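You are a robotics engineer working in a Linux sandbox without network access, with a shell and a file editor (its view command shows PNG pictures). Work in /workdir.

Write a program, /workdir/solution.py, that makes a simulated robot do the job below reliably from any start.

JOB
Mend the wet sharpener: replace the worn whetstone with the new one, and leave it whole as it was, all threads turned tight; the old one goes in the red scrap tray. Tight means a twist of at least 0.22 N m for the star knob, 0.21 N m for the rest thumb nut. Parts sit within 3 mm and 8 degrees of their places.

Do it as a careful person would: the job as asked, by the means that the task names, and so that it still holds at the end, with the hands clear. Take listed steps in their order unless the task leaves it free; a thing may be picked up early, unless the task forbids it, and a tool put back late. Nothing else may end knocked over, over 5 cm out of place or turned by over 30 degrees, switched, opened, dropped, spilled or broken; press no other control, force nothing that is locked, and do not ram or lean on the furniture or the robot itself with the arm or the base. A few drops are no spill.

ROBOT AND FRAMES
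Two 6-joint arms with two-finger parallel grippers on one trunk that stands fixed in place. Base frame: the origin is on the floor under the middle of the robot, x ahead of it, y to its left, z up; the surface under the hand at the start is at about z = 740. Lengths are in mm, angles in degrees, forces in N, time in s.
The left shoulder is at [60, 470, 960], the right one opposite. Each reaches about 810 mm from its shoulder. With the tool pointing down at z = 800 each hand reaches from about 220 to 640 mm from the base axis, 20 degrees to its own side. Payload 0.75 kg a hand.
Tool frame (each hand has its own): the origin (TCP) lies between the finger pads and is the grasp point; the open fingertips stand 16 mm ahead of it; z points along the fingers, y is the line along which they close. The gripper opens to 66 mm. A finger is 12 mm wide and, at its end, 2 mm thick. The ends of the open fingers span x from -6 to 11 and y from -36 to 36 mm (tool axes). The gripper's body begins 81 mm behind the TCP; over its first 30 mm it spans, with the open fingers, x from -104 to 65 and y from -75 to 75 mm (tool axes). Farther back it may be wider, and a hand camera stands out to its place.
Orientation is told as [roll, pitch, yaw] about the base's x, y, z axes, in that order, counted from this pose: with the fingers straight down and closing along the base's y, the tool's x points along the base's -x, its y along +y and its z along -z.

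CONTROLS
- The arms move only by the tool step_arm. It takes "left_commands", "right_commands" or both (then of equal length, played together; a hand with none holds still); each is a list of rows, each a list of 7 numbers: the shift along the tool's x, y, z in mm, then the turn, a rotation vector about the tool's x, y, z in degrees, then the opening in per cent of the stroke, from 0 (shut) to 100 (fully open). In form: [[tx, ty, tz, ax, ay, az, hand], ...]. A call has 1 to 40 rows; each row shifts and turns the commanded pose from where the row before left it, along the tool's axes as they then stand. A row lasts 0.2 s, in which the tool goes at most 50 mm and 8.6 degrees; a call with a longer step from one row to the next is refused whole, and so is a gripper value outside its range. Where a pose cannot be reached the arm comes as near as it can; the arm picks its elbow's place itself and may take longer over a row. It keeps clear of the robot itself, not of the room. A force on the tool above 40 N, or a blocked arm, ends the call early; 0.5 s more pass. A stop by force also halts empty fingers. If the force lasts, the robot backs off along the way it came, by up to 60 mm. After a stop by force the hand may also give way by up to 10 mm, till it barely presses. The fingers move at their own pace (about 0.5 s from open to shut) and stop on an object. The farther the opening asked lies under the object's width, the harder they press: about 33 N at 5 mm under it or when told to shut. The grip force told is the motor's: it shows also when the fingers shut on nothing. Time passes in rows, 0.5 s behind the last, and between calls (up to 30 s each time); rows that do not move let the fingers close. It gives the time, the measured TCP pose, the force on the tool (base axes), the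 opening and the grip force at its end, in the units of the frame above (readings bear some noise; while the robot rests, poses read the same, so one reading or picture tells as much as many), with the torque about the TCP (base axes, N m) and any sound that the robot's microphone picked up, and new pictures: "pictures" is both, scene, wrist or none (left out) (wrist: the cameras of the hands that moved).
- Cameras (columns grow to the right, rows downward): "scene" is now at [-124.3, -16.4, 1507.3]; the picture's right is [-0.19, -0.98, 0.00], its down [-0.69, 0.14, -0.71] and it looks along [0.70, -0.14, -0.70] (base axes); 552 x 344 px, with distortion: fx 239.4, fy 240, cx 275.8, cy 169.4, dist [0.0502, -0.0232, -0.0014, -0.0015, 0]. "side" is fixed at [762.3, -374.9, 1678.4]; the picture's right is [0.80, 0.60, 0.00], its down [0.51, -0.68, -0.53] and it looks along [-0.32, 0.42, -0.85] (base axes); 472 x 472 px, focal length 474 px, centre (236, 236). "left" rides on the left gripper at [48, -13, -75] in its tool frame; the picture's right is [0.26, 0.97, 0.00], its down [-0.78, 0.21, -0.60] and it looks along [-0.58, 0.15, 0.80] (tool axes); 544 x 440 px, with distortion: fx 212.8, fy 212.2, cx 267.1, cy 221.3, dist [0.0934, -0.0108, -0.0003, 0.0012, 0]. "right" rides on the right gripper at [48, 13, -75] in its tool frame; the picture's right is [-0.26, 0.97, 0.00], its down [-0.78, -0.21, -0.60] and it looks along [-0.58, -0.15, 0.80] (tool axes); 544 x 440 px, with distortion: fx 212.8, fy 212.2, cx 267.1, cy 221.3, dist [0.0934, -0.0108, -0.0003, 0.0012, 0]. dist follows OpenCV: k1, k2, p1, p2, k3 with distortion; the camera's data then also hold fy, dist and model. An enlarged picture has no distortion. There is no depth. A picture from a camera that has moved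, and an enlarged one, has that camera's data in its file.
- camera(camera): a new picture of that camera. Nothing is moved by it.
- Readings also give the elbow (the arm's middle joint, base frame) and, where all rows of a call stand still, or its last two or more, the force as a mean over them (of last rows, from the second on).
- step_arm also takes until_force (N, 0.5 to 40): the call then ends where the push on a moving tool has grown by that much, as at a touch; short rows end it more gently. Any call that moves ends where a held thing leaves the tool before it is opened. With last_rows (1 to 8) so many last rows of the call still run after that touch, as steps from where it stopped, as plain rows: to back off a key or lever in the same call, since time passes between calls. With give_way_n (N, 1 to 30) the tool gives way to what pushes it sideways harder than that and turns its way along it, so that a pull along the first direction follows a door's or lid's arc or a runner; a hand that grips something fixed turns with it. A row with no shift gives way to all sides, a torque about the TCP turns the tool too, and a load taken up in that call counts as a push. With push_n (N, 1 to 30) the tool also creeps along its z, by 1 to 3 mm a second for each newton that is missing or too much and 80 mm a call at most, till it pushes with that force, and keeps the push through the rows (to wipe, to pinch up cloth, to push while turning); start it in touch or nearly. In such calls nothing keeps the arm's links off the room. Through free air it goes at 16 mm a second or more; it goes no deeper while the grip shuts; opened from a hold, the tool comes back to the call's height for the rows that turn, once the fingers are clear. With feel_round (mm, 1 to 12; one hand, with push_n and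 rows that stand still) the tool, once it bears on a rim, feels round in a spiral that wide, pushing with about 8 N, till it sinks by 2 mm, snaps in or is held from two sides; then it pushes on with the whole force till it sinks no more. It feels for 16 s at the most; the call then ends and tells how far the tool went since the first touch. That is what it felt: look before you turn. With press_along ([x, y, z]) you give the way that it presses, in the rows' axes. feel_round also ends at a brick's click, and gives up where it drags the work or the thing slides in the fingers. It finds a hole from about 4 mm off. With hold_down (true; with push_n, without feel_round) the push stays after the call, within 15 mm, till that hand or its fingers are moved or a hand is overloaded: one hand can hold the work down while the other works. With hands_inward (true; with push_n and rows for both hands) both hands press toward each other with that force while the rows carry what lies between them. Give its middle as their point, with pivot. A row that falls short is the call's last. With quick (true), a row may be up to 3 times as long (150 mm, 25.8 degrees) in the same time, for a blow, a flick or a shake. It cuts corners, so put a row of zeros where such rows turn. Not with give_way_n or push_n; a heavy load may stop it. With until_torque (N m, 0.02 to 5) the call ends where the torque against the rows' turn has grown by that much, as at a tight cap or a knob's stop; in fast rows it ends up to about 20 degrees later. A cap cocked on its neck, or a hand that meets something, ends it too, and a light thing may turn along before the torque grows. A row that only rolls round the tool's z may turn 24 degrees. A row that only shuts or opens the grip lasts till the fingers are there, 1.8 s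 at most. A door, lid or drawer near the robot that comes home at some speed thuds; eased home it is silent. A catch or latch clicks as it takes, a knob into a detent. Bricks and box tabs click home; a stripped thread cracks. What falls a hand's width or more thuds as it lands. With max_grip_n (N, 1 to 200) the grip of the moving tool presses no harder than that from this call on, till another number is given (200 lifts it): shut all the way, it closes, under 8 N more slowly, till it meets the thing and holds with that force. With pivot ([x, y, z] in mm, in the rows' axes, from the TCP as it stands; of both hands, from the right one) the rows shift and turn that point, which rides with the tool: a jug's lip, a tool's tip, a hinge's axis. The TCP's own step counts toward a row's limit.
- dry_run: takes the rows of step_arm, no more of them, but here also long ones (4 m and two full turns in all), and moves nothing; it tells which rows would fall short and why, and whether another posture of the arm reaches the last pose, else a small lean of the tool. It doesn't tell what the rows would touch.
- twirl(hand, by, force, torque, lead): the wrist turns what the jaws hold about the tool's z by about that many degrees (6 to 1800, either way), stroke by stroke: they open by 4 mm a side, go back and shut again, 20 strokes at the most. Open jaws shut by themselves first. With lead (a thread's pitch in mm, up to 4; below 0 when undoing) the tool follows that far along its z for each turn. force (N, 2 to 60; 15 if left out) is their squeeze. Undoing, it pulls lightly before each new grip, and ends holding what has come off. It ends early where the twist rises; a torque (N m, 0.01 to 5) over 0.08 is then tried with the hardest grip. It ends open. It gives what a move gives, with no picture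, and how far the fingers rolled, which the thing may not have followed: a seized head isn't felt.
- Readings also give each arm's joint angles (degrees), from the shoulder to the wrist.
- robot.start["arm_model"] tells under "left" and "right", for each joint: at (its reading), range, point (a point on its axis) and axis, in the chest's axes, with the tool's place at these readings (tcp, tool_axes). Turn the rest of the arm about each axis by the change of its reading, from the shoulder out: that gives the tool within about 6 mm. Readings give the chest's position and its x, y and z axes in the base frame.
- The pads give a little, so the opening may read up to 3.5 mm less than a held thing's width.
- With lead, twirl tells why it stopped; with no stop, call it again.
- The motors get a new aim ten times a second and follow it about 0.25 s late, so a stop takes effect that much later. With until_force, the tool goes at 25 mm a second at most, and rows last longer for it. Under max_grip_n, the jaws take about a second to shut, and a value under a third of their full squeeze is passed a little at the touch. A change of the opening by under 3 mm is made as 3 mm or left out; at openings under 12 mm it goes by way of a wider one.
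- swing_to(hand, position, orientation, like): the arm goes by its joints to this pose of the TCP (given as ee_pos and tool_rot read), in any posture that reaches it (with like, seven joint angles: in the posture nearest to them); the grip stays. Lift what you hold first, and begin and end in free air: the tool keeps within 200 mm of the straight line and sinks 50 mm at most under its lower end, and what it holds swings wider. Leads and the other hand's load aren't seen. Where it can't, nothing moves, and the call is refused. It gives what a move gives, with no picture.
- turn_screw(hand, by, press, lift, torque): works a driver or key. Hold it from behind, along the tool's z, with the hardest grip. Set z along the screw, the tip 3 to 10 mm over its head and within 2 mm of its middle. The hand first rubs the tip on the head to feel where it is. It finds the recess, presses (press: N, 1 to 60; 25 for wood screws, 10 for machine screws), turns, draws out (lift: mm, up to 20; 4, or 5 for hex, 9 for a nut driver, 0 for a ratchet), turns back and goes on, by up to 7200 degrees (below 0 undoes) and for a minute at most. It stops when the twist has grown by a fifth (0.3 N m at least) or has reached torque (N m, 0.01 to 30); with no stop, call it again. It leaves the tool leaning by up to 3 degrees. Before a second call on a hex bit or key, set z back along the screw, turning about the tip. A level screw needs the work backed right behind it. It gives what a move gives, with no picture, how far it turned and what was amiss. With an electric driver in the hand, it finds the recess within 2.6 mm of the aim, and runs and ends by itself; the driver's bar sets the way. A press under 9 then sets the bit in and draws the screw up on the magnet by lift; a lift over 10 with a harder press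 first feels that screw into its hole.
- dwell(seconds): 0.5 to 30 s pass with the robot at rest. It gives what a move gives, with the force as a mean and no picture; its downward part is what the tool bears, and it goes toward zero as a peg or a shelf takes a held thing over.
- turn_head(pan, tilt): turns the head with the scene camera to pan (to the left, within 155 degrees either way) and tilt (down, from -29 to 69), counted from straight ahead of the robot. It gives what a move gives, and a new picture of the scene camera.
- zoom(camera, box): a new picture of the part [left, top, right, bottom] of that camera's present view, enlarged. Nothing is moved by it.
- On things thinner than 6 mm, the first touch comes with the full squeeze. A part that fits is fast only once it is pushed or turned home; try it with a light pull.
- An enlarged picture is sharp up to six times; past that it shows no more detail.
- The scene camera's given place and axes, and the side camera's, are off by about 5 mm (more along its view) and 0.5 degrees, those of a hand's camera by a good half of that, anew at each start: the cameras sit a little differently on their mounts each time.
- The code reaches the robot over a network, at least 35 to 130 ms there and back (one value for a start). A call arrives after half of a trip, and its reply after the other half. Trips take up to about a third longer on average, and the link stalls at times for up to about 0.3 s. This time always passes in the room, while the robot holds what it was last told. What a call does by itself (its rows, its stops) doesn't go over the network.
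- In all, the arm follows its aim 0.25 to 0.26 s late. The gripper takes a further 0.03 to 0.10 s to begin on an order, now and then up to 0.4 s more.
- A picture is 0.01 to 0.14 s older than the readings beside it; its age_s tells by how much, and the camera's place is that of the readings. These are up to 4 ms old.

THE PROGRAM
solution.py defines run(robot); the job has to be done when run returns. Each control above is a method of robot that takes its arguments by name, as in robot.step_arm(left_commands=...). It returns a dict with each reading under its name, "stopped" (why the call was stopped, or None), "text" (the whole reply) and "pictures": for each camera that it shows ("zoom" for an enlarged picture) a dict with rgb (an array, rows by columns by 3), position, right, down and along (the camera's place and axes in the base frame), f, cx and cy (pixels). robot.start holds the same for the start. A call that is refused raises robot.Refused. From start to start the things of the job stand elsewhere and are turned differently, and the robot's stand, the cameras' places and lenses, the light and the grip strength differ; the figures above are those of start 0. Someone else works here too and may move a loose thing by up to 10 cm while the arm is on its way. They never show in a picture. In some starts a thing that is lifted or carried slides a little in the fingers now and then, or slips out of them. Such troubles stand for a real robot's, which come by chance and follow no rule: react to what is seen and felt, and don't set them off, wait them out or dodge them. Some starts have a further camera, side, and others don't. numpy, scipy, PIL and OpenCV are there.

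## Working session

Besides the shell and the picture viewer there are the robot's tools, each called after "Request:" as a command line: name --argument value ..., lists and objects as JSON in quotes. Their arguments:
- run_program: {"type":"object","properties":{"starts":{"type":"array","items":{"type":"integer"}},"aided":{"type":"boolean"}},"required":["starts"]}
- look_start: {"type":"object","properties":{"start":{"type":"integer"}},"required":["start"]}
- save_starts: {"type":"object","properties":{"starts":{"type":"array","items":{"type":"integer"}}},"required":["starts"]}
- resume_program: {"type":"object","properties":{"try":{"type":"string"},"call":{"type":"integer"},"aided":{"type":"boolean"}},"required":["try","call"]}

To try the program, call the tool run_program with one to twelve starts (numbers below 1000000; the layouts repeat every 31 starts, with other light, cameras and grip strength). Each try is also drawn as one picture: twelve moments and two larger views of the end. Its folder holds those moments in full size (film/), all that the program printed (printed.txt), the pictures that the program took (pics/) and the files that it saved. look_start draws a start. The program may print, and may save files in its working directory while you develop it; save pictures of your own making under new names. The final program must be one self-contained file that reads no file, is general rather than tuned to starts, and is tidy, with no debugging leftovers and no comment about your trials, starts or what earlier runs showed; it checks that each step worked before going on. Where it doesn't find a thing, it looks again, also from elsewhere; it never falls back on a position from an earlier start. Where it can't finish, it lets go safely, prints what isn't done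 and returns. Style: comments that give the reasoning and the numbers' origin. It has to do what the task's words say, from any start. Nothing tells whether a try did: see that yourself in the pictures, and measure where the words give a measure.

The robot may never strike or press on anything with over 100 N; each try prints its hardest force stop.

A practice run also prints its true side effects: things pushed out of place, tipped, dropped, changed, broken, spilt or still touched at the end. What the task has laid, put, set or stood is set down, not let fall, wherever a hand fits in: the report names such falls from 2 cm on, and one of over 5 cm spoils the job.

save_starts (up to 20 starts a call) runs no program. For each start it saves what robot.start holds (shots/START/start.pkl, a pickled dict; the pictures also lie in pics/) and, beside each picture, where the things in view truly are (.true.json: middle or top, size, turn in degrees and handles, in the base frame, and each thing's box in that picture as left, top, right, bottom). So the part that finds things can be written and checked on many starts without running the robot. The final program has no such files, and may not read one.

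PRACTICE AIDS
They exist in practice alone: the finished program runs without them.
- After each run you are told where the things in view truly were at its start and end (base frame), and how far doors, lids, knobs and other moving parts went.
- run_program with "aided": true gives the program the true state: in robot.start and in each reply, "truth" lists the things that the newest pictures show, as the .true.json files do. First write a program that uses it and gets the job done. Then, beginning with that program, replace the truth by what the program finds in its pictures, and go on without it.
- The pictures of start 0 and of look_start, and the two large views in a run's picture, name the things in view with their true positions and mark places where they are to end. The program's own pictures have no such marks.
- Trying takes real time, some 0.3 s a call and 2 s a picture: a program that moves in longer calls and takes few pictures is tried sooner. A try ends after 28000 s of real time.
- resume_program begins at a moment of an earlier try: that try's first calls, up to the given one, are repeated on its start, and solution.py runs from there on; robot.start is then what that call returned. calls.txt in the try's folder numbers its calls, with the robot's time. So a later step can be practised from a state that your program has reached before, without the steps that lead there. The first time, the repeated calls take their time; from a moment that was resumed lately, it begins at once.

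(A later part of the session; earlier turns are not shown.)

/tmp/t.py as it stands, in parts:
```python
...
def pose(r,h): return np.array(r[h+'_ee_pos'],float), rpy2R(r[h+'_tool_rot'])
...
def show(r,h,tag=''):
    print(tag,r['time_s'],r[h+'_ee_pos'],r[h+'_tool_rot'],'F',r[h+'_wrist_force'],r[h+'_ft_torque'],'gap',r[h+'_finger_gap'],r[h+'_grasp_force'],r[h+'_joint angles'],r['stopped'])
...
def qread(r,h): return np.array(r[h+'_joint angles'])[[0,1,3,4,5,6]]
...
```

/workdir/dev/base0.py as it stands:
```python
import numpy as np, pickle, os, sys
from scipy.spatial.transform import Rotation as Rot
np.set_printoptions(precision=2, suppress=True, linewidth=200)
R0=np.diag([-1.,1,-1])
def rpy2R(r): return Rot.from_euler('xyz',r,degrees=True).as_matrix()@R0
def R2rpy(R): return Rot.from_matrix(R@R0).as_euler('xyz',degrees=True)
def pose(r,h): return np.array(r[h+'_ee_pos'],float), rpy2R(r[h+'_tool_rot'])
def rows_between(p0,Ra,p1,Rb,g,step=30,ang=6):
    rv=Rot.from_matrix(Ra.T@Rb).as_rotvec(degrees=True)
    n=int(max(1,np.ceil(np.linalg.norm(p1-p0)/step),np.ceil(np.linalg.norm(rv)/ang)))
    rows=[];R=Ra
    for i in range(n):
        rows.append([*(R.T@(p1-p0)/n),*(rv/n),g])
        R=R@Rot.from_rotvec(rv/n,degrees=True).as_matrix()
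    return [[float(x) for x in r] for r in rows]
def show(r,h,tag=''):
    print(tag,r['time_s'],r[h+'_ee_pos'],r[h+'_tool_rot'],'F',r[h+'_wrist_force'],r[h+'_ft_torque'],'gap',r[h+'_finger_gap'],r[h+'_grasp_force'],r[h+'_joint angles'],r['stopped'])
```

View /workdir/v/a.png

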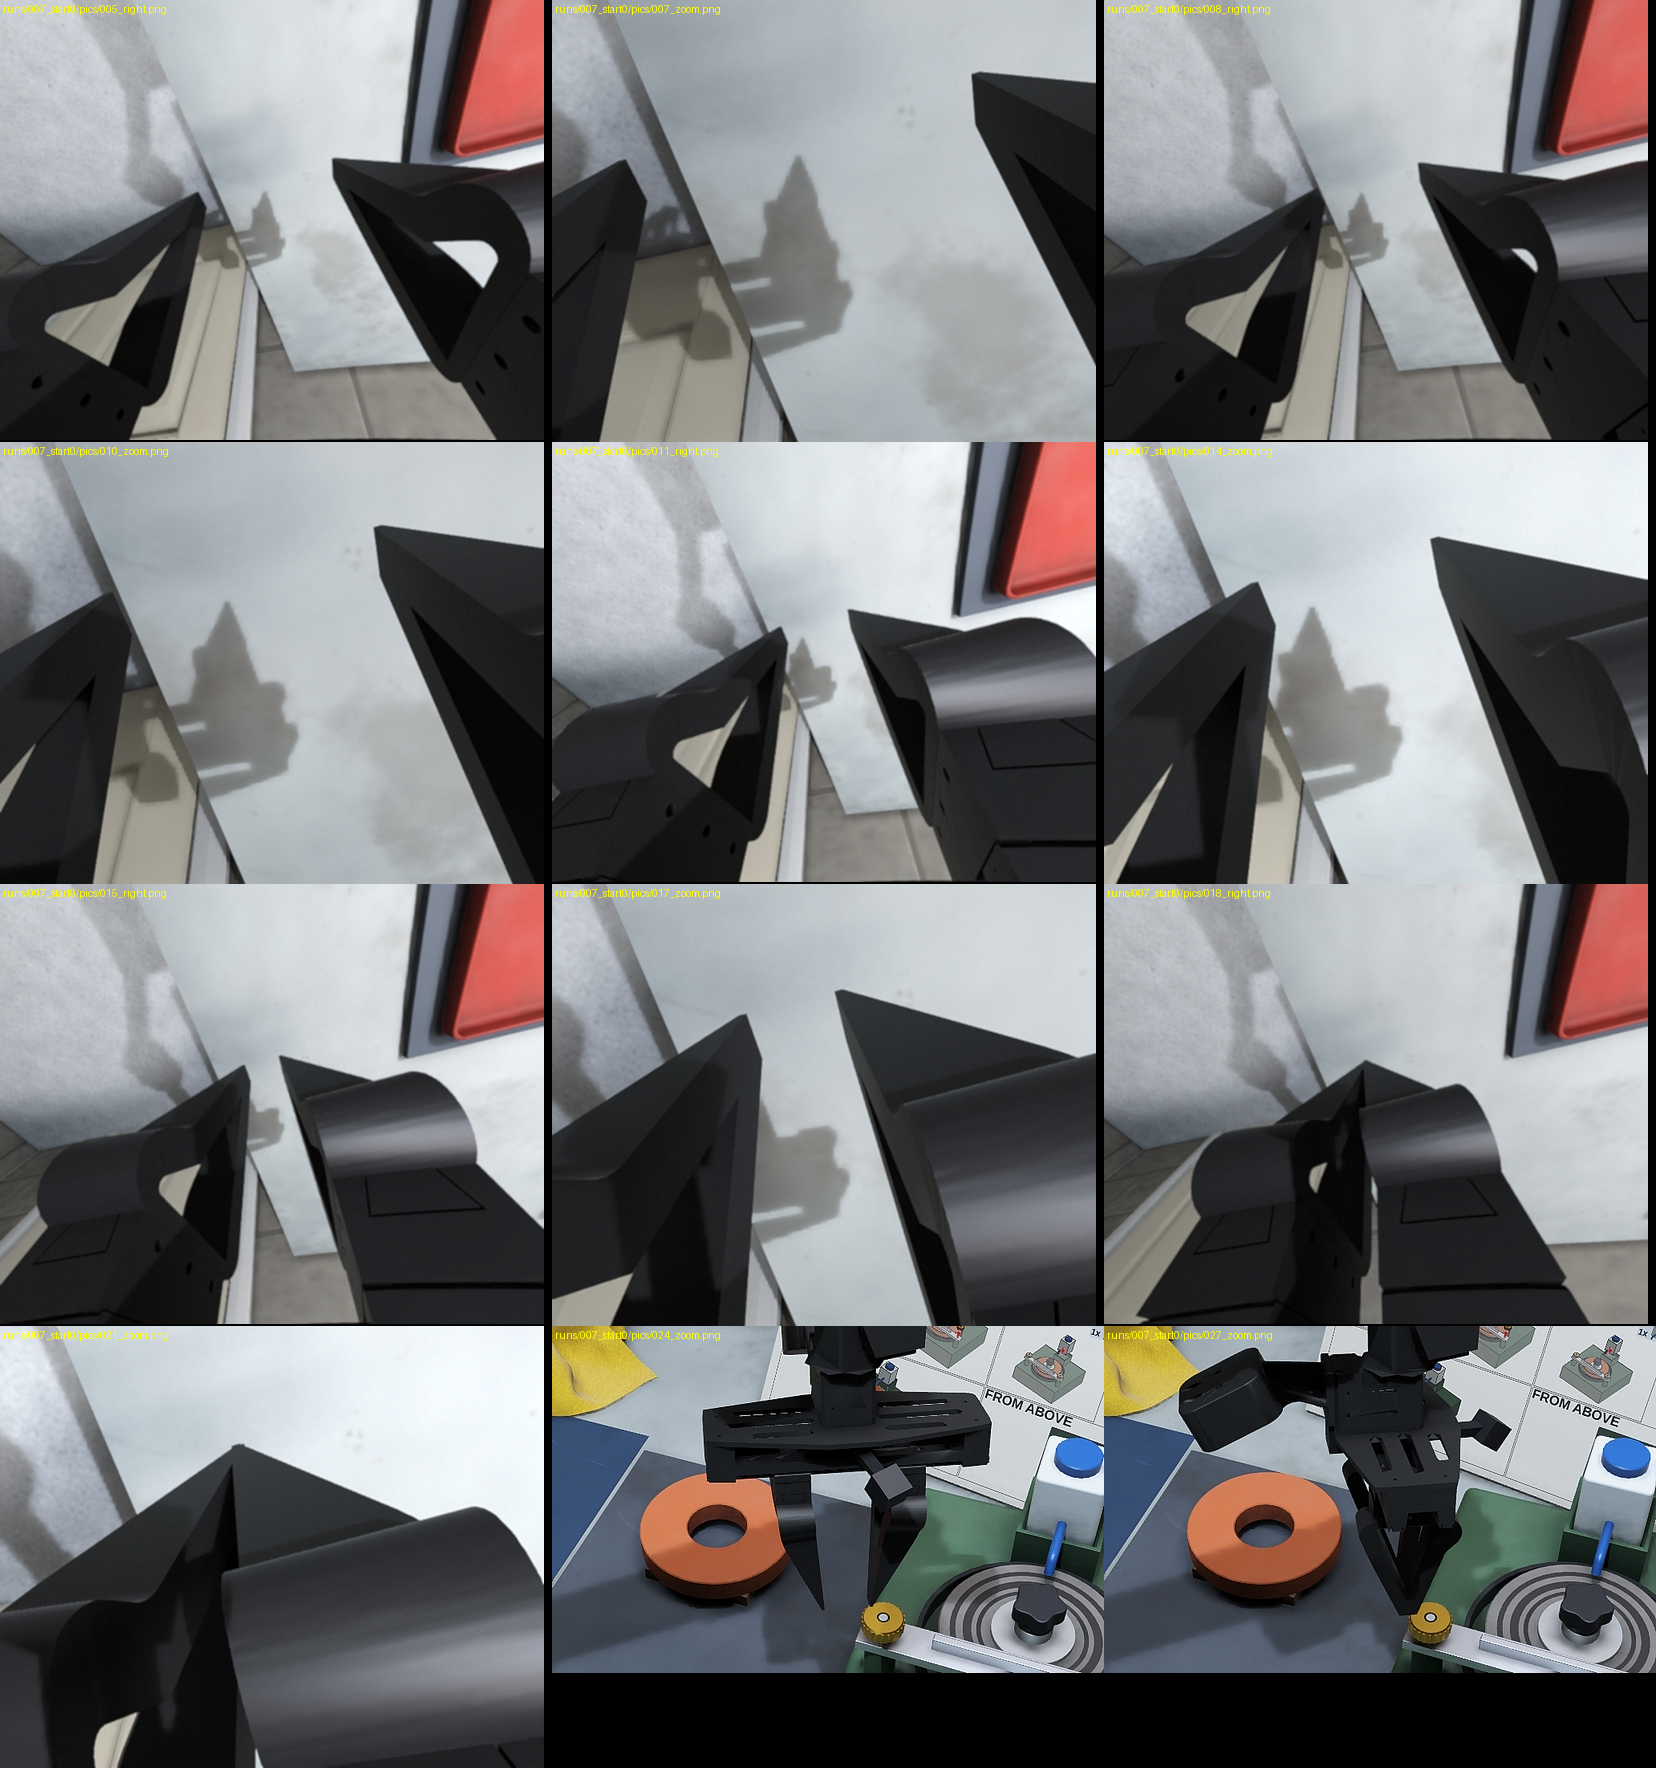

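```bash
cd /workdir; cat > dev/vis0.py <<'E'
import cv2
def unit(v):
    v=np.asarray(v,float); return v/np.maximum(np.linalg.norm(v,axis=-1,keepdims=True),1e-9)
def frame(R=None,p=(0,0,0)):
    T=np.eye(4)
    if R is not None: T[:3,:3]=R
    T[:3,3]=p; return T
def inv(T): return frame(T[:3,:3].T,-T[:3,:3].T@T[:3,3])
def apply(T,P): return np.asarray(P,float)@T[:3,:3].T+T[:3,3]
def turn(v): return Rot.from_rotvec(v,degrees=True).as_matrix()
class View:
    def __init__(s,pic):
        s.rgb=np.ascontiguousarray(pic['rgb']); s.h,s.w=s.rgb.shape[:2]
        s.f=np.array([pic['f'],pic.get('fy',pic['f'])]); s.c=np.array([pic['cx'],pic['cy']])-OFF
        s.dist=np.array(pic.get('dist',np.zeros(5)),float)
        U,_,V=np.linalg.svd(np.array([pic['right'],pic['down'],pic['along']]).T)
        s.T=frame(U@V,pic['position']); s.told=s.T.copy()
        s.lab=cv2.cvtColor(cv2.GaussianBlur(s.rgb.astype(np.float32)/255,(0,0),0.7),cv2.COLOR_RGB2Lab)
    def project(s,P):
        C=(np.asarray(P,float)-s.T[:3,3])@s.T[:3,:3]
        z=np.maximum(C[...,2],1e-3); x=C[...,0]/z; y=C[...,1]/z
        r2=np.minimum(x*x+y*y,4.0); k1,k2,p1,p2,k3=s.dist
        g=1+r2*(k1+r2*(k2+r2*k3))
        xd=x*g+2*p1*x*y+p2*(r2+2*x*x); yd=y*g+p1*(r2+2*y*y)+2*p2*x*y
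        return np.stack([xd,yd],-1)*s.f+s.c
    def rays(s,uv):
        K=np.array([[s.f[0],0,s.c[0]],[0,s.f[1],s.c[1]],[0,0,1]])
        uv=np.asarray(uv,float)
        n=cv2.undistortPointsIter(uv.reshape(-1,1,2),K,s.dist,None,None,(cv2.TERM_CRITERIA_COUNT,20,0)).reshape(uv.shape)
        return unit(np.concatenate([n,np.ones(n.shape[:-1]+(1,))],-1))@s.T[:3,:3].T
    def on_plane(s,uv,z):
        d=s.rays(uv); return s.T[:3,3]+d*((z-s.T[2,3])/d[...,2])[...,None]
OFF=0.5
import json
from PIL import Image
def loadpic(f):
    d=json.load(open(f[:-4]+'.json')); d['rgb']=np.array(Image.open(f).convert('RGB')); return d
E
cat dev/base0.py dev/kin.py dev/vis0.py - > /tmp/t.py <<'E'
# rectified top views on given planes, from the side zooms
v=View(loadpic('runs/003_start0/pics/002_zoom.png'))
print(v.T)
def rect(v,z,cx,cy,half,res):
    n=int(2*half*res); g=(np.arange(n)-n/2)/res
    X,Y=np.meshgrid(g,g)
    P=np.stack([cx-Y,cy-X,np.full_like(X,z)],-1)
    uv=v.project(P).astype(np.float32)
    im=cv2.remap(v.rgb,uv[...,0],uv[...,1],cv2.INTER_CUBIC)
    for k in range(-int(half//10),int(half//10)+1):
        q=int(n/2+k*10*res)
        ov=im.copy(); cv2.line(ov,(q,0),(q,n),(255,0,0) if k%5==0 else (0,255,255),1); cv2.line(ov,(0,q),(n,q),(255,0,0) if k%5==0 else (0,255,255),1)
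        im=cv2.addWeighted(im,.6,ov,.4,0)
    return im
a=rect(v,857,415,50,100,4)
v2=View(loadpic('runs/003_start0/pics/003_zoom.png'))
b=rect(v2,920,515,50,100,4)
Image.fromarray(np.hstack([a,b])).save('v/a.png')
E
python3 /tmp/t.py
```

```text
[[   0.8     0.51   -0.32  762.3 ]
 [   0.6    -0.68    0.42 -374.9 ]
 [  -0.     -0.53   -0.85 1678.4 ]
 [   0.      0.      0.      1.  ]]
```

View /workdir/v/a.png

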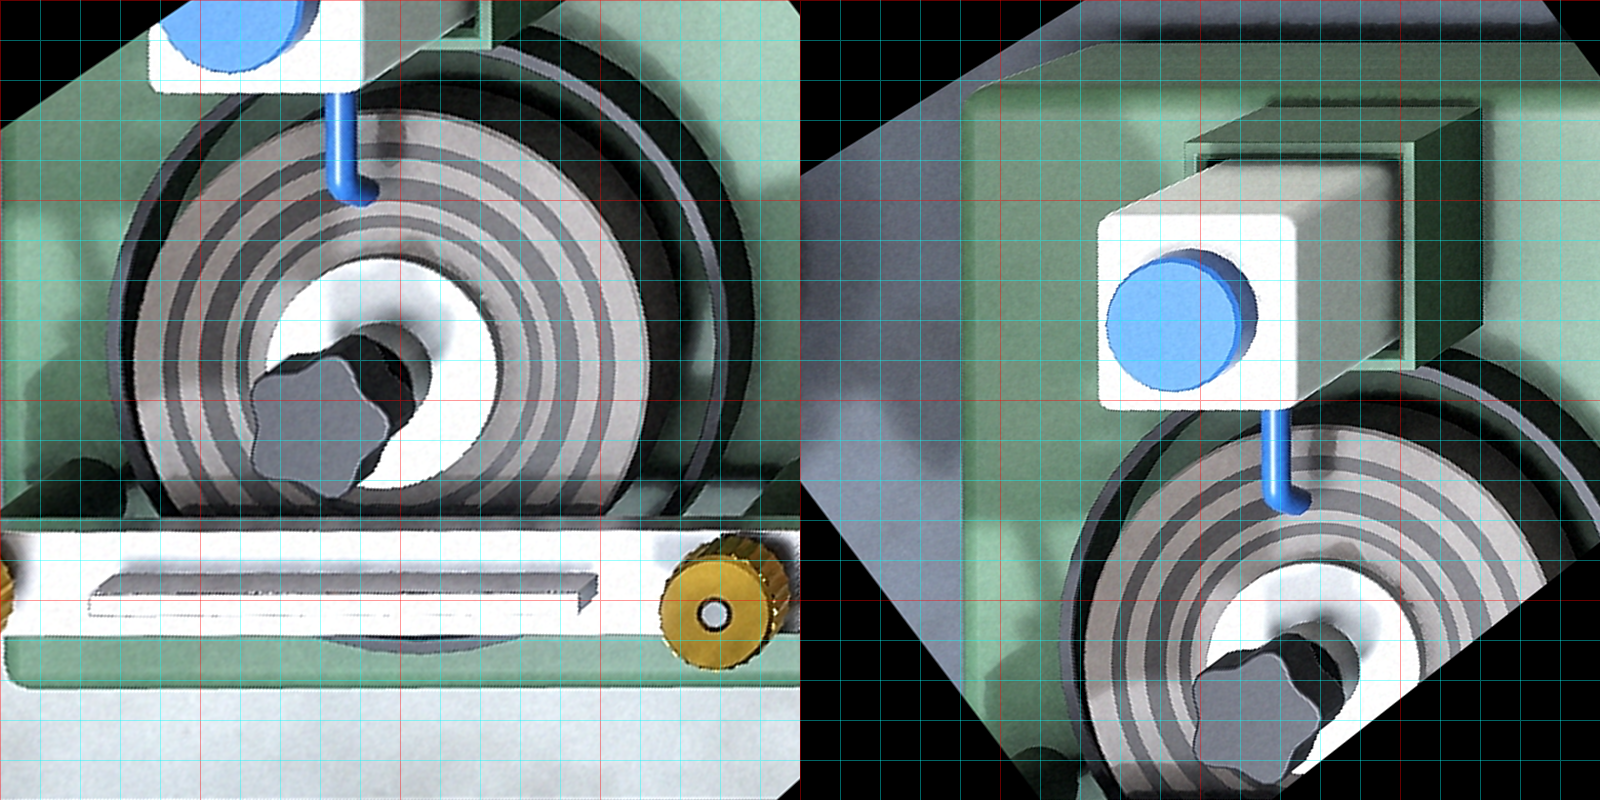

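```bash
cd /workdir; cat > dev/vis1.py <<'E'
EX,EY,EZ=np.eye(3)
ANY=(0,0,0); GREEN=(0,-1,0); DARK=(-1,0,0); BRIGHT=(1,0,0); ORANGE=(0.1,.7,.7); BRASS=(.3,0,.95); RED=(0,.9,.45); BLUE=(0,0,-1); BLACK=(-.7,.7,0)
def strip(P,T,O,tone,keep=None):
    P=np.asarray(P,float); out=np.hstack([P,np.broadcast_to(T,P.shape),np.broadcast_to(O,P.shape),np.broadcast_to(tone,P.shape)])
    return out if keep is None else out[keep]
def line(a,b,O,tone,step):
    a,b=np.asarray(a,float),np.asarray(b,float); n=max(1,int(np.linalg.norm(b-a)/step)) if step>0 else int(-step)
    t=(np.arange(n)+.5)/n
    return strip(a+t[:,None]*(b-a),unit(b-a),O,tone)
def around(r,step):
    n=max(12,int(2*np.pi*r/step)) if step>0 else int(-step*3)
    a=(np.arange(n)+.5)*2*np.pi/n
    return np.stack([np.cos(a),np.sin(a),0*a],1),np.stack([-np.sin(a),np.cos(a),0*a],1)
def slab(o,d,lo,hi):
    d=np.where(np.abs(d)<1e-9,1e-9,d); a,b=(lo-o)/d,(hi-o)/d
    return np.minimum(a,b),np.maximum(a,b)
def tube(o,d,r):
    A=d[:,0]**2+d[:,1]**2+1e-12; B=(d[:,:2]@o[:2])/A; D=B*B-(o[:2]@o[:2]-r*r)/A
    w=np.sqrt(np.maximum(D,0)); miss=D<=0
    return np.where(miss,9.,-B-w),np.where(miss,-9.,-B+w)
class Round:
    def __init__(s,r,z0,z1,at=(0,0),bore=0,tone=ANY,show='top side',inner=None):
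        s.r,s.z0,s.z1,s.bore,s.tone,s.show=r,z0,z1,bore,np.array(tone,float),show.split(); s.at=np.array([*at,0.])
        s.inner=s.tone if inner is None else np.array(inner,float)
    def edges(s,eye,step):
        e=eye-s.at; out=[]
        for name,r,z,sg in (('top',s.r,s.z1,1),('foot',s.r,s.z0,1),('bore',s.bore,s.z1,-1),('floor',s.bore,s.z0,-1)):
            if name in s.show or (name=='top' and 'far' in s.show):
                N,T=around(r,step); facing=sg*(N@e-r)>0
                tone=s.tone if sg>0 else s.inner
                if z==s.z1:
                    keep=~facing if name=='top' and 'far' in s.show else None
                    out.append(strip(s.at+r*N+z*EZ,T,sg*N,np.where(facing[:,None],0,tone),keep))
                else: out.append(strip(s.at+r*N+z*EZ,T,-EZ,tone,facing))
        d=np.hypot(e[0],e[1])
        if 'side' in s.show and d>1.3*s.r:
            for sg in (-1,1):
                a=np.arctan2(e[1],e[0])+sg*np.arccos(s.r/d); N=np.array([np.cos(a),np.sin(a),0])
                out.append(line(s.at+s.r*N+(s.z0+.5)*EZ,s.at+s.r*N+(s.z1-.5)*EZ,N,s.tone,step))
        return out
    def hides(s,o,d,grow):
        o=o-s.at
        a,b=slab(o[2],d[:,2],s.z0-grow,s.z1+grow); c,e=tube(o,d,s.r+grow)
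        a,b=np.maximum(np.maximum(a,c),0),np.minimum(np.minimum(b,e),1)
        if not s.bore: return a<b
        c,e=tube(o,d,s.bore-grow)
        return (a<b)&~((c<=a)&(b<=e))
class Mark:
    def __init__(s,r,z,tone,at=(0,0)): s.r,s.at,s.tone=r,np.array([*at,z]),tone
    def edges(s,eye,step):
        N,T=around(s.r,step); return [strip(s.at+s.r*N,T,N,s.tone)]
    def hides(s,o,d,grow): return np.zeros(len(d),bool)
class Block:
    def __init__(s,x,y,z,soft=0,tone=ANY,show='top side crease'):
        s.lo,s.hi=np.array([x,y,z],float).T; s.soft,s.tone,s.show=soft,tone,show.split()
    def edges(s,eye,step):
        out=[]; lo,hi=s.lo+s.soft,s.hi-s.soft; E=np.eye(3)
        for k in range(3):
            i,j=(k+1)%3,(k+2)%3
            for si in (-1,1):
                for sj in (-1,1):
                    a=lo.copy(); a[i]=hi[i] if si>0 else lo[i]; a[j]=hi[j] if sj>0 else lo[j]
                    if ('side' if k==2 else 'top' if a[2]==hi[2] else 'foot') not in s.show: continue
                    b=a.copy(); b[k]=hi[k]
                    u,v=si*(eye-a)[i],sj*(eye-a)[j]; d=np.hypot(u,v)
                    if u>s.soft and v>s.soft:
                        if 'crease' in s.show:
                            N=(si*E[i]+sj*E[j])/2**.5; out.append(line(a+s.soft*N,b+s.soft*N,si*E[i],ANY,step))
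                        continue
                    for sg in (-1,1):
                        t=np.arctan2(v,u)+sg*np.arccos(min(1,s.soft/d))
                        if np.cos(t)>0 and np.sin(t)>0:
                            N=np.cos(t)*si*E[i]+np.sin(t)*sj*E[j]; out.append(line(a+s.soft*N,b+s.soft*N,N,s.tone,step))
        return out
    def hides(s,o,d,grow):
        m=.42*s.soft-grow
        a,b=slab(o,d,s.lo+m,s.hi-m)
        return np.maximum(a.max(1),0)<np.minimum(b.min(1),1)
from scipy.spatial import ConvexHull
class Hull:
    def __init__(s,points,lines=(),tone=DARK):
        s.points=np.array(points,float); s.planes=ConvexHull(s.points).equations; s.lines,s.tone=lines,tone
    def edges(s,eye,step):
        out=[]
        for a,b in s.lines:
            N=unit(np.cross(np.subtract(b,a),eye-a)); N=N*np.sign(N@(a-s.points.mean(0)))
            out.append(line(a,b,N,s.tone,step))
        return out
    def hides(s,o,d,grow):
        h=s.planes[:,:3]@o+s.planes[:,3]-grow; k=d@s.planes[:,:3].T
        t=-h/np.where(np.abs(k)<1e-9,1e-9,k)
        return np.where(k<0,t,0).max(1)<np.where(k>=0,t,1).min(1)
class Body:
    def __init__(s,shapes,T=None): s.shapes=shapes; s.T=np.eye(4) if T is None else T
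def hidden(eye,P,bodies,grow,short):
    d=P-eye; d=d-short*unit(d); hid=np.zeros(len(P),bool)
    for b in bodies:
        o=apply(inv(b.T),eye); dl=d@b.T[:3,:3]
        for sh in b.shapes: hid|=sh.hides(o,dl,grow)
    return hid
def outline(view,bodies,others=(),spacing=4.0,margin=1.0):
    eye=view.T[:3,3]; rows=[np.zeros((0,12))]
    for b in bodies:
        e=apply(inv(b.T),eye); R=b.T[:3,:3]
        for sh in b.shapes:
            mid=sh.points.mean(0) if isinstance(sh,Hull) else (sh.lo+sh.hi)/2 if isinstance(sh,Block) else sh.at+getattr(sh,'z1',0)*EZ
            step=spacing*np.linalg.norm(e-mid)/view.f[0]
            for E in sh.edges(e,step): rows.append(np.hstack([apply(b.T,E[:,:3]),E[:,3:6]@R.T,E[:,6:9]@R.T,E[:,9:]]))
    E=np.vstack(rows); uv=view.project(E[:,:3]); C=(E[:,:3]-eye)@view.T[:3,:3]
    ok=(C[:,2]>.45*np.linalg.norm(C,axis=1))&(uv>3).all(1)&(uv[:,0]<view.w-4)&(uv[:,1]<view.h-4)
    E,uv=E[ok],uv[ok]
    ok=~hidden(eye,E[:,:3],bodies,-.25,.3)&~hidden(eye,E[:,:3],others,margin,8*margin)
    E,uv=E[ok],uv[ok]
    t=unit(view.project(E[:,:3]+.1*E[:,3:6])-uv); n=np.stack([t[:,1],-t[:,0]],1)
    n*=np.where(((view.project(E[:,:3]+.1*E[:,6:9])-uv)*n).sum(1)<0,-1,1)[:,None]
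    return E[:,:3],uv,n,E[:,9:]
def contrast(view,uv,n,tone,reach):
    k=np.arange(-reach-2,reach+2.01,.5); t=np.stack([-n[:,1],n[:,0]],1); prof=0
    for side in (-1.2,0,1.2):
        m=(uv[:,None]+k[None,:,None]*n[:,None]+side*t[:,None]).astype(np.float32)
        prof=prof+cv2.remap(view.lab,m[...,0],m[...,1],cv2.INTER_LINEAR,borderMode=cv2.BORDER_REPLICATE)/3
    g=prof[:,:-4]-prof[:,4:]
    size=np.linalg.norm(g,axis=2); along=(g*tone[:,None]).sum(2)
    return k[2:-2],np.where(tone.any(1)[:,None],np.maximum(along,0),size)
def peaks(k,S,floor=2.5,most=4):
    a,b,c=S[:,:-2],S[:,1:-1],S[:,2:]
    height=np.where((b>a)&(b>=c)&(b>floor),b,0)
    at=k[1:-1]+.25*(a-c)/np.minimum(a-2*b+c,-1e-6)
    best=np.argsort(-height,1)[:,:most]
    height=np.take_along_axis(height,best,1)
    return np.where(height>0,np.take_along_axis(at,best,1),0),height/(height+6)
def sway(view,P,n,pivot):
    uv=view.project(P)
    G=np.stack([((view.project(P+.01*e)-uv)*n).sum(1)/.01 for e in np.eye(3)],1)
    return np.hstack([G,np.radians(np.cross(P-pivot,G))])
def shifted(T,x,pivot):
    R=turn(x[3:]); return frame(R,pivot+x[:3]-R@pivot)@T
def settle(J,at,weight,sigmas,H0,g0):
    x=np.zeros(J.shape[1])
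    for sigma in sigmas:
        r=at-(J@x)[:,None]; w=weight*np.exp(-.5*(r/sigma)**2)
        w=w/(w.sum(1,keepdims=True)+.15)/(4*sigma**2)
        H=(J.T*w.sum(1))@J+H0
        x=np.linalg.solve(H,J.T@(w*at).sum(1)+g0)
    r=at-(J@x)[:,None]
    return x,H,((np.abs(r)<1.2)&(weight>.3)).any(1)
def offset(T,T0,pivot_local=(0,0,0)):
    return np.r_[apply(T,pivot_local)-apply(T0,pivot_local),Rot.from_matrix(T[:3,:3]@T0[:3,:3].T).as_rotvec(degrees=True)]
def fit_camera(view,bodies,riders,spread,reaches=(8,4,3)):
    """riders: function of the camera pose giving the bodies that ride with it."""
    T0=view.T.copy(); H0=np.diag(1/np.square(spread))
    for reach in reaches:
        P,uv,n,tone=outline(view,bodies,riders(view.T))
        if len(P)<10: return 0,0,H0
        at,w=peaks(*contrast(view,uv,n,tone,reach)); piv=view.T[:3,3].copy()
        x,H,hit=settle(-sway(view,P,n,piv),at,w,np.geomspace(reach/2,.7,7),H0,-H0@offset(view.T,T0))
        view.T=shifted(view.T,x,piv)
    return hit.mean(),hit.sum(),H
def gradients(view,blur):
    L=cv2.GaussianBlur(view.lab,(0,0),blur)
    return cv2.Sobel(L,-1,1,0)/8*2.5*blur,cv2.Sobel(L,-1,0,1)/8*2.5*blur
def score(view,grad,uv,n,tone):
    m=uv.astype(np.float32); gx,gy=(cv2.remap(g,m[...,0],m[...,1],cv2.INTER_LINEAR) for g in grad)
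    g=-(gx*n[...,:1]+gy*n[...,1:]); cross=np.linalg.norm(gx*n[...,1:]-gy*n[...,:1],axis=-1)
    s=np.where(tone.any(1),np.maximum((g*tone).sum(-1),0),.5*np.linalg.norm(g,axis=-1))
    s=np.maximum(s-cross,0)
    return (s/(s+8)).mean(-1)
def search_camera(view,bodies,riders,span,step):
    P,uv,n,tone=outline(view,bodies,riders(view.T),spacing=8)
    grad=gradients(view,max(1,np.radians(step)*view.f[0]*.6)); g=np.arange(-span,span+.01,step)
    V=np.array([(a,b,c) for a in g for b in g for c in g[np.abs(g)<=.6*span][::2]])
    Rs=turn(V@view.T[:3,:3].T); eye=view.T[:3,3]
    S=score(view,grad,view.project(np.einsum('kji,nj->kni',Rs,P-eye)+eye),n,tone)
    view.T[:3,:3]=Rs[S.argmax()]@view.T[:3,:3]
    return S.max()
def draw(view,bodies,others=(),zoom=2,col=(255,0,255),im=None):
    if im is None: im=cv2.resize(view.rgb,None,fx=zoom,fy=zoom,interpolation=cv2.INTER_CUBIC)
    P,uv,n,tone=outline(view,bodies,others,spacing=3)
    for u,t in zip(uv,tone):
        q=np.round((u+.5)*zoom-.5).astype(int); im[max(q[1],0):q[1]+2,max(q[0],0):q[0]+2]=col if t.any() else (0,255,255)
    return im
E
cat > dev/model0.py <<'E'
D=dict(bx0=-100,bx1=150,by=120,bz0=4,bz1=70,bs=6,rr=78,ri=75,rz=88,pr=10,sx=114,sw=30,sz=115,si=27,
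 st=65,g1=35,g2=38.5,g3=43,g4=48,g5=54,g6=57.5,fr=29,fz=108,hr=12,nr=14,nz=137,n1=4.7,n2=3.3,sz2=137,bw=13,bl=110,bz=121,ribl=60,ribw=3,ribz=132,ribx=0,
 tw=25,tz=168,ts=3,cr=17,cz=176,tx=70,ty=-275,th=92.5,tzz=22,tss=2,nx=85,ny=275,nb=24,ox0=-120,ox1=180,oy=390,px=-47,py=95,tc=114)
def model(D):
    d=type('D',(),D)
    mach=[Block((d.bx0,d.bx1),(-d.by,d.by),(d.bz0,d.bz1),d.bs,GREEN,'top side'),
      Round(d.rr,d.bz1,d.rz,bore=d.ri,tone=BLACK,show='far side foot'),
      Round(d.pr,d.bz1,113,(d.px,d.py),tone=DARK,show='side'),Round(d.pr,d.bz1,113,(d.px,-d.py),tone=DARK,show='side'),
      Block((d.sx-d.sw,d.sx+d.sw),(-d.sw,d.sw),(d.bz1,d.sz),show='top side crease'),
      Round(d.st,85,105,show='top')]+[Mark(r,105,t) for r,t in zip((d.g1,d.g2,d.g3,d.g4,d.g5,d.g6),(BRIGHT,DARK)*3)]
    mach+=[Round(d.fr,105,d.fz,tone=BRIGHT,show='far'),Round(d.hr,d.fz,119,show=''),Round(17,119,140,show=''),
      Block((d.px-d.bw,d.px+d.bw),(-d.bl,d.bl),(113,d.bz),tone=BRIGHT,show='top foot'),Block((d.px+d.ribx-d.ribw,d.px+d.ribx+d.ribw),(-d.ribl,d.ribl),(d.bz,d.ribz),show='top crease'),
      Block((d.tc-d.tw,d.tc+d.tw),(-d.tw,d.tw),(103,d.tz),d.ts,show='top side'),Round(d.cr,d.tz,d.cz,(d.tc,0),tone=BLUE,show='far side foot'),
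      Block((45,90),(-3.5,3.5),(115,135),show='')]
    for s in (-1,1): mach+=[Round(d.nr,121,d.nz,(d.px,s*d.py),tone=BRASS,show='far side'),Mark(d.n1,d.nz,DARK,(d.px,s*d.py)),Mark(d.n2,d.sz2,BRIGHT,(d.px,s*d.py))]
    mach+=[Block((d.tx-d.th,d.tx+d.th),(d.ty-d.th,d.ty+d.th),(0,d.tzz),d.tss,RED,'top'),Round(d.st,12,32,(d.nx,d.ny),bore=d.nb,tone=ORANGE,show='top side foot bore floor'),
      Block((d.ox0,d.ox1),(-d.oy,d.oy),(-12,0),tone=DARK,show='top')]
    return Body(mach)
def fingers(T,gap):
    sh=[]
    for s in (-1,1):
        g=gap/2
        sh.append(Hull([(x,s*(g+y),z) for x,y,z in [(6,0,16),(-6,0,16),(6,2,16),(-6,2,16),(26,3,-45),(26,22,-45),(-25,3,-55),(-25,24,-55),(20,3,-80),(20,26,-80),(-20,3,-80),(-20,26,-80)]]))
    return Body(sh,T)
E
cat dev/base0.py dev/kin.py dev/vis0.py dev/vis1.py dev/model0.py - > /tmp/t.py <<'E'
import time
out=[];ims=[]
for run,K in [('006_start0',(415,50)),('006_start4',(415,-150)),('006_start7',(365,50))]:
    log=pickle.load(open(f'runs/{run}/log.pkl','rb'))
    M=model(D); M.T=frame(None,[*K,752])
    for tag,h,cmd,r in log:
        if tag!='big': continue
        t0=time.time()
        v=View(r['pictures'][h]); p,R=pose(r,h); X=inv(v.T)@frame(R,p)
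        rid=lambda T:[fingers(T@X,66)]
        s=search_camera(v,[M],rid,7,1)
        q=fit_camera(v,[M],rid,[15]*3+[5]*3,(12,8,8,4,3))
        print(run,round(s,2),round(q[0],2),q[1],offset(v.T@X,frame(R,p)),qread(r,h),round(time.time()-t0,2))
        out.append((run,K,h,r,v.T,X,q[0]))
        if len(out)%18==2: ims.append(draw(v,[M],rid(v.T),zoom=1.5))
pickle.dump(out,open('dev/fit0.pkl','wb'))
Image.fromarray(np.vstack([np.hstack(ims[:2]),np.hstack(ims[2:4])])).save('v/a.png')
E
python3 /tmp/t.py
```

```text
006_start0 0.37 0.79 695 [ 2.57 -1.37 -1.52  1.66 -1.68  0.89] [39.9 13.4 91.8 12.8 67.6 21.6] 0.4
006_start0 0.43 0.77 655 [ 2.95 -2.94  1.52  0.04 -2.01  0.45] [52.1 18.1 86.9 -8.9 63.7 70.9] 0.18
006_start0 0.49 0.78 598 [ 2.64 -2.33  2.98 -0.04 -2.85  0.26] [ 54.7  21.6  82.2 -16.   74.3 116.5] 0.19
006_start0 0.44 0.78 702 [ 3.64 -2.36  1.66  0.23 -2.86  0.9 ] [ 55.9  26.8  72.4 -10.5  81.   93.7] 0.21
006_start0 0.44 0.79 759 [ 1.76 -0.77  0.03  0.75 -2.69  1.32] [ 50.   27.   64.2  -2.2  83.7 133.2] 0.21
006_start0 0.44 0.79 837 [ 1.6  -1.93  1.58  0.25 -2.32  0.99] [ 52.5  26.9  70.5  -6.7  69.6 117.6] 0.21
006_start0 0.35 0.84 729 [ 2.05 -4.96  0.19  1.03 -2.37  1.51] [ 51.   26.7  62.3  -0.5  85.6 -12.4] 0.18
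006_start0 0.34 0.77 815 [ 3.59 -4.09  0.31  0.8  -2.51  1.15] [53.7 31.  64.1 -2.7 82.7 47.1] 0.26
006_start0 0.5 0.81 582 [ 2.66 -0.91  0.17  0.44 -2.3   0.53] [48.9  6.2 97.6 -2.9 63.1 94.9] 0.15
006_start0 0.39 0.8 732 [ 2.7  -3.62 -1.88  1.59 -2.14  1.37] [48.  23.1 72.8 11.1 82.3  8.1] 0.22
006_start0 0.41 0.76 799 [ 2.99 -3.53  0.7   0.84 -2.02  1.  ] [50.3 25.4 70.3 -0.1 76.2 28.5] 0.26
006_start0 0.38 0.82 800 [ 3.42 -2.92 -2.04  1.61 -2.06  1.22] [41.4 26.  71.4  9.3 82.   8.3] 0.23
006_start0 0.44 0.77 693 [ 3.61 -2.72  0.33  0.16 -2.71  0.99] [55.9 28.8 65.1 -6.4 86.  69.6] 0.19
006_start0 0.37 0.85 786 [ 3.71 -2.38 -2.7   2.14 -1.66  1.5 ] [38.3 20.8 74.7 13.6 85.2 15.5] 0.2
006_start0 0.37 0.78 699 [ 3.56 -2.82  1.09  0.32 -2.38  0.96] [53.5 21.8 72.7 -6.6 79.9 61.1] 0.2
006_start0 0.47 0.78 640 [ 3.52 -2.46  1.93  0.51 -3.06  1.01] [ 52.7  30.8  64.4 -12.2  89.8  98.6] 0.17
006_start0 0.43 0.75 534 [ 1.17 -0.71  1.14  0.42 -2.9   0.98] [ 48.7  19.8  76.5  -9.6  76.2 137.3] 0.16
006_start0 0.35 0.78 733 [ 2.34 -4.89 -2.08  1.77 -2.26  1.45] [48.5 35.4 56.2 10.3 91.2 -4.7] 0.19
006_start0 0.5 0.7 432 [ 2.21 -1.13  1.96  0.35 -3.24  0.76] [ 50.6  24.9  74.4 -13.5  81.7 129.6] 0.13
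006_start0 0.36 0.85 901 [ 3.21 -4.26 -0.62  1.17 -2.37  1.75] [48.6 33.4 51.9  3.1 93.2 20.6] 0.21
006_start0 0.38 0.86 922 [ 2.63 -3.91 -1.61  1.53 -2.01  1.58] [46.5 28.  61.7 10.  85.5 16.8] 0.21
006_start0 0.44 0.79 638 [ 1.71 -1.64  1.37  0.53 -3.21  1.93] [ 53.   45.7  28.7 -11.1 112.4 121.7] 0.17
006_start0 0.36 0.8 758 [ 2.44 -3.37  1.03  0.68 -1.61  0.46] [46.9 17.1 90.3  0.7 53.8 42.3] 0.19
006_start0 0.39 0.78 744 [ 2.81 -4.19 -1.28  1.25 -2.39  1.32] [50.9 30.2 65.7  5.6 83.  11.9] 0.19
006_start4 0.48 0.82 604 [-3.5   0.17  2.    0.73  2.49 -2.18] [ 29.3   0.4 108.9  10.4  60.3  38.3] 0.17
006_start4 0.38 0.8 695 [-3.16 -1.61  0.65  0.55  2.47 -2.57] [ 38.1   4.6 106.2   3.5  55.9  19.5] 0.19
006_start4 0.45 0.82 737 [-2.55 -2.16  2.16 -0.02  2.17 -2.48] [ 32.4   5.4 105.5  15.   61.7 -33.7] 0.19
006_start4 0.44 0.81 706 [-2.79 -2.72  0.41  0.34  2.12 -2.78] [ 44.    6.8 102.9  -1.6  60.8   8.8] 0.19
006_start4 0.34 0.8 870 [-1.7  -5.23  2.17 -0.32  1.51 -2.43] [ 39.4  19.   76.7   2.3  89.8 -44.3] 0.24
006_start4 0.38 0.79 818 [-1.97 -4.74  2.69 -0.33  2.15 -1.93] [ 36.6  25.6  72.6  13.   89.1 -28.1] 0.21
006_start4 0.45 0.85 694 [-1.77 -0.28  1.57  0.72  1.57 -2.84] [ 44.4  17.7  77.1  -4.5  89.4 108.5] 0.17
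006_start4 0.43 0.76 752 [-3.38 -1.02  1.79  0.28  1.99 -2.87] [46.2 16.4 88.  -3.4 74.  54.1] 0.25
006_start4 0.38 0.86 704 [-3.28 -2.29  2.64 -0.15  2.15 -2.15] [ 28.9   3.7 100.7  13.9  78.6 -20.1] 0.18
006_start4 0.48 0.77 597 [-2.66  0.3   1.81  0.91  2.29 -2.42] [ 43.6   3.1 101.8   1.   64.6  81.9] 0.17
006_start4 0.44 0.84 814 [-3.   -1.15  1.43  0.89  2.05 -2.74] [44.5 12.2 90.7 -6.1 71.1 68. ] 0.2
006_start4 0.48 0.86 725 [-2.47  0.51  1.35  0.77  2.27 -2.53] [33.8  9.7 96.4  4.4 66.7 64.3] 0.18
006_start4 0.4 0.81 718 [-3.36 -2.7   0.94  0.37  1.94 -2.89] [47.8 11.  92.7 -5.8 73.  36.8] 0.19
006_start4 0.46 0.83 705 [-2.48  0.29  1.61  0.68  2.49 -2.09] [29.1  3.9 97.1 10.5 71.7 48.3] 0.18
006_start4 0.41 0.8 716 [-3.48 -2.21  0.8   0.48  2.08 -2.85] [44.1  6.4 95.4 -4.3 70.9 38.5] 0.19
006_start4 0.45 0.78 662 [-2.33 -3.43  0.16  0.38  2.07 -2.81] [ 39.1   5.8 101.7  -2.1  58.7  -5.1] 0.18
006_start4 0.38 0.74 683 [-1.63 -4.6   1.98 -0.52  1.46 -2.24] [ 31.6  19.1  76.3   7.2  95.2 -56. ] 0.19
006_start4 0.5 0.84 797 [-1.68  0.78  2.22  0.92  2.17 -2.52] [44.6 11.3 94.6  0.2 64.3 98.5] 0.2
006_start4 0.39 0.82 757 [-1.82 -3.07  1.73 -0.18  2.03 -2.26] [ 29.3  11.2  95.5  14.1  72.6 -53.2] 0.19
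006_start4 0.43 0.88 838 [-2.84 -0.57  1.95  0.58  2.19 -2.46] [40.8 15.5 80.7  0.8 80.8 68.7] 0.2
006_start4 0.46 0.89 876 [-2.41 -0.22  1.97  0.71  2.37 -2.45] [40.6  9.7 90.1  1.8 69.9 68.8] 0.21
006_start4 0.4 0.81 757 [-1.53 -4.2   1.24  0.    2.2  -2.25] [ 37.8  11.1  86.4   7.6  72.7 -36.5] 0.19
006_start4 0.42 0.81 729 [-1.73 -0.93  0.22  0.91  2.81 -2.47] [ 36.2   4.9 107.    2.7  49.5  35.6] 0.2
006_start4 0.49 0.81 675 [-2.99  0.25  2.46  0.82  2.   -2.49] [44.8 12.1 94.3  0.3 68.4 82.8] 0.19
006_start7 0.37 0.8 747 [ 0.32 -4.78 -5.   -2.06 -0.56  0.62] [ 44.6   8.1 100.9  12.6  64.   25.8] 0.21
006_start7 0.39 0.79 680 [ 0.2  -2.87 -6.19 -2.06  0.06 -0.04] [ 57.6  12.6  95.  -10.3  61.9  77.4] 0.19
006_start7 0.48 0.78 596 [-1.31 -0.43 -6.92 -1.83  0.21 -0.31] [ 60.3  16.1  90.7 -16.5  72.8 123.2] 0.18
006_start7 0.44 0.77 697 [-0.76 -1.05 -7.58 -1.97  0.11 -0.02] [ 61.1  21.7  80.7 -10.5  79.1  99.3] 0.2
006_start7 0.38 0.79 804 [-2.23 -1.3  -6.82 -1.77 -0.22 -0.02] [ 54.9  20.7  75.1  -2.7  79.8 138.1] 0.23
006_start7 0.41 0.77 818 [-0.1  -1.97 -5.5  -1.76  0.05 -0.02] [ 57.5  20.4  79.9  -8.5  66.8 123.3] 0.22
006_start7 0.37 0.84 744 [-2.05 -5.01 -5.93 -2.35  0.25 -0.1 ] [55.8 20.  73.  -1.1 81.9 -7.6] 0.19
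006_start7 0.34 0.76 807 [-0.48 -4.06 -5.93 -2.29 -0.02 -0.03] [58.7 24.9 74.3 -3.2 79.  52.5] 0.24
006_start7 0.44 0.81 594 [-0.78 -2.54 -6.66 -1.89 -0.33  0.13] [ 55.3   0.5 104.6  -5.   62.3 102.1] 0.16
006_start7 0.35 0.78 637 [-1.81 -5.71 -5.31 -2.33 -0.04  0.37] [53.  16.4 83.  11.  78.  12.3] 0.23
006_start7 0.33 0.75 784 [-0.58 -4.36 -5.53 -2.27  0.06 -0.  ] [55.1 18.9 80.6 -1.  72.4 33.5] 0.29
006_start7 0.37 0.83 802 [-0.48 -5.02 -5.75 -2.34 -0.31  0.39] [45.8 19.1 82.8  9.4 77.  12. ] 0.27
006_start7 0.36 0.76 666 [-1.19 -1.93 -7.65 -2.41  0.06 -0.19] [60.8 23.  74.5 -6.6 83.3 74.8] 0.19
006_start7 0.34 0.85 799 [-0.36 -4.97 -5.76 -2.23 -0.43  0.46] [42.6 13.2 85.3 13.4 80.5 18.8] 0.2
006_start7 0.33 0.77 681 [-0.66 -2.94 -7.01 -2.21  0.12 -0.24] [58.8 15.8 81.9 -7.5 77.5 66.5] 0.19
006_start7 0.44 0.78 652 [-1.21 -0.66 -7.61 -1.92  0.19 -0.38] [ 57.4  24.4  74.8 -12.1  86.9 104. ] 0.22
006_start7 0.39 0.72 535 [-1.26 -1.05 -7.13 -1.75 -0.2  -0.22] [ 53.6  13.2  85.8 -10.4  73.9 142.8] 0.22
006_start7 0.34 0.79 700 [-2.46 -5.43 -5.82 -2.46  0.05  0.31] [53.  27.5 69.6 10.1 85.  -1.4] 0.27
006_start7 0.39 0.64 406 [-1.67  0.29 -7.8  -1.8   0.02 -0.15] [ 55.5  19.1  83.5 -13.5  80.  135.2] 0.2
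006_start7 0.36 0.85 927 [-1.05 -4.25 -6.41 -2.35 -0.15  0.12] [53.1 24.9 65.8  3.1 87.5 24.8] 0.23
006_start7 0.35 0.85 896 [-1.12 -5.17 -4.98 -2.3  -0.25  0.2 ] [51.2 20.1 73.4  9.3 80.4 21.1] 0.22
006_start7 0.41 0.8 660 [-2.05  0.57 -8.41 -1.78 -0.03 -0.57] [ 57.3  34.5  49.4 -10.2 104.3 128.3] 0.18
006_start7 0.33 0.78 740 [ 1.68 -3.88 -4.26 -2.06 -0.17  0.26] [52.1 11.1 99.  -1.8 51.2 48.7] 0.21
006_start7 0.31 0.75 692 [-1.46 -5.21 -6.18 -2.33  0.07  0.21] [55.7 23.8 76.3  4.9 78.3 16.8] 0.23
```

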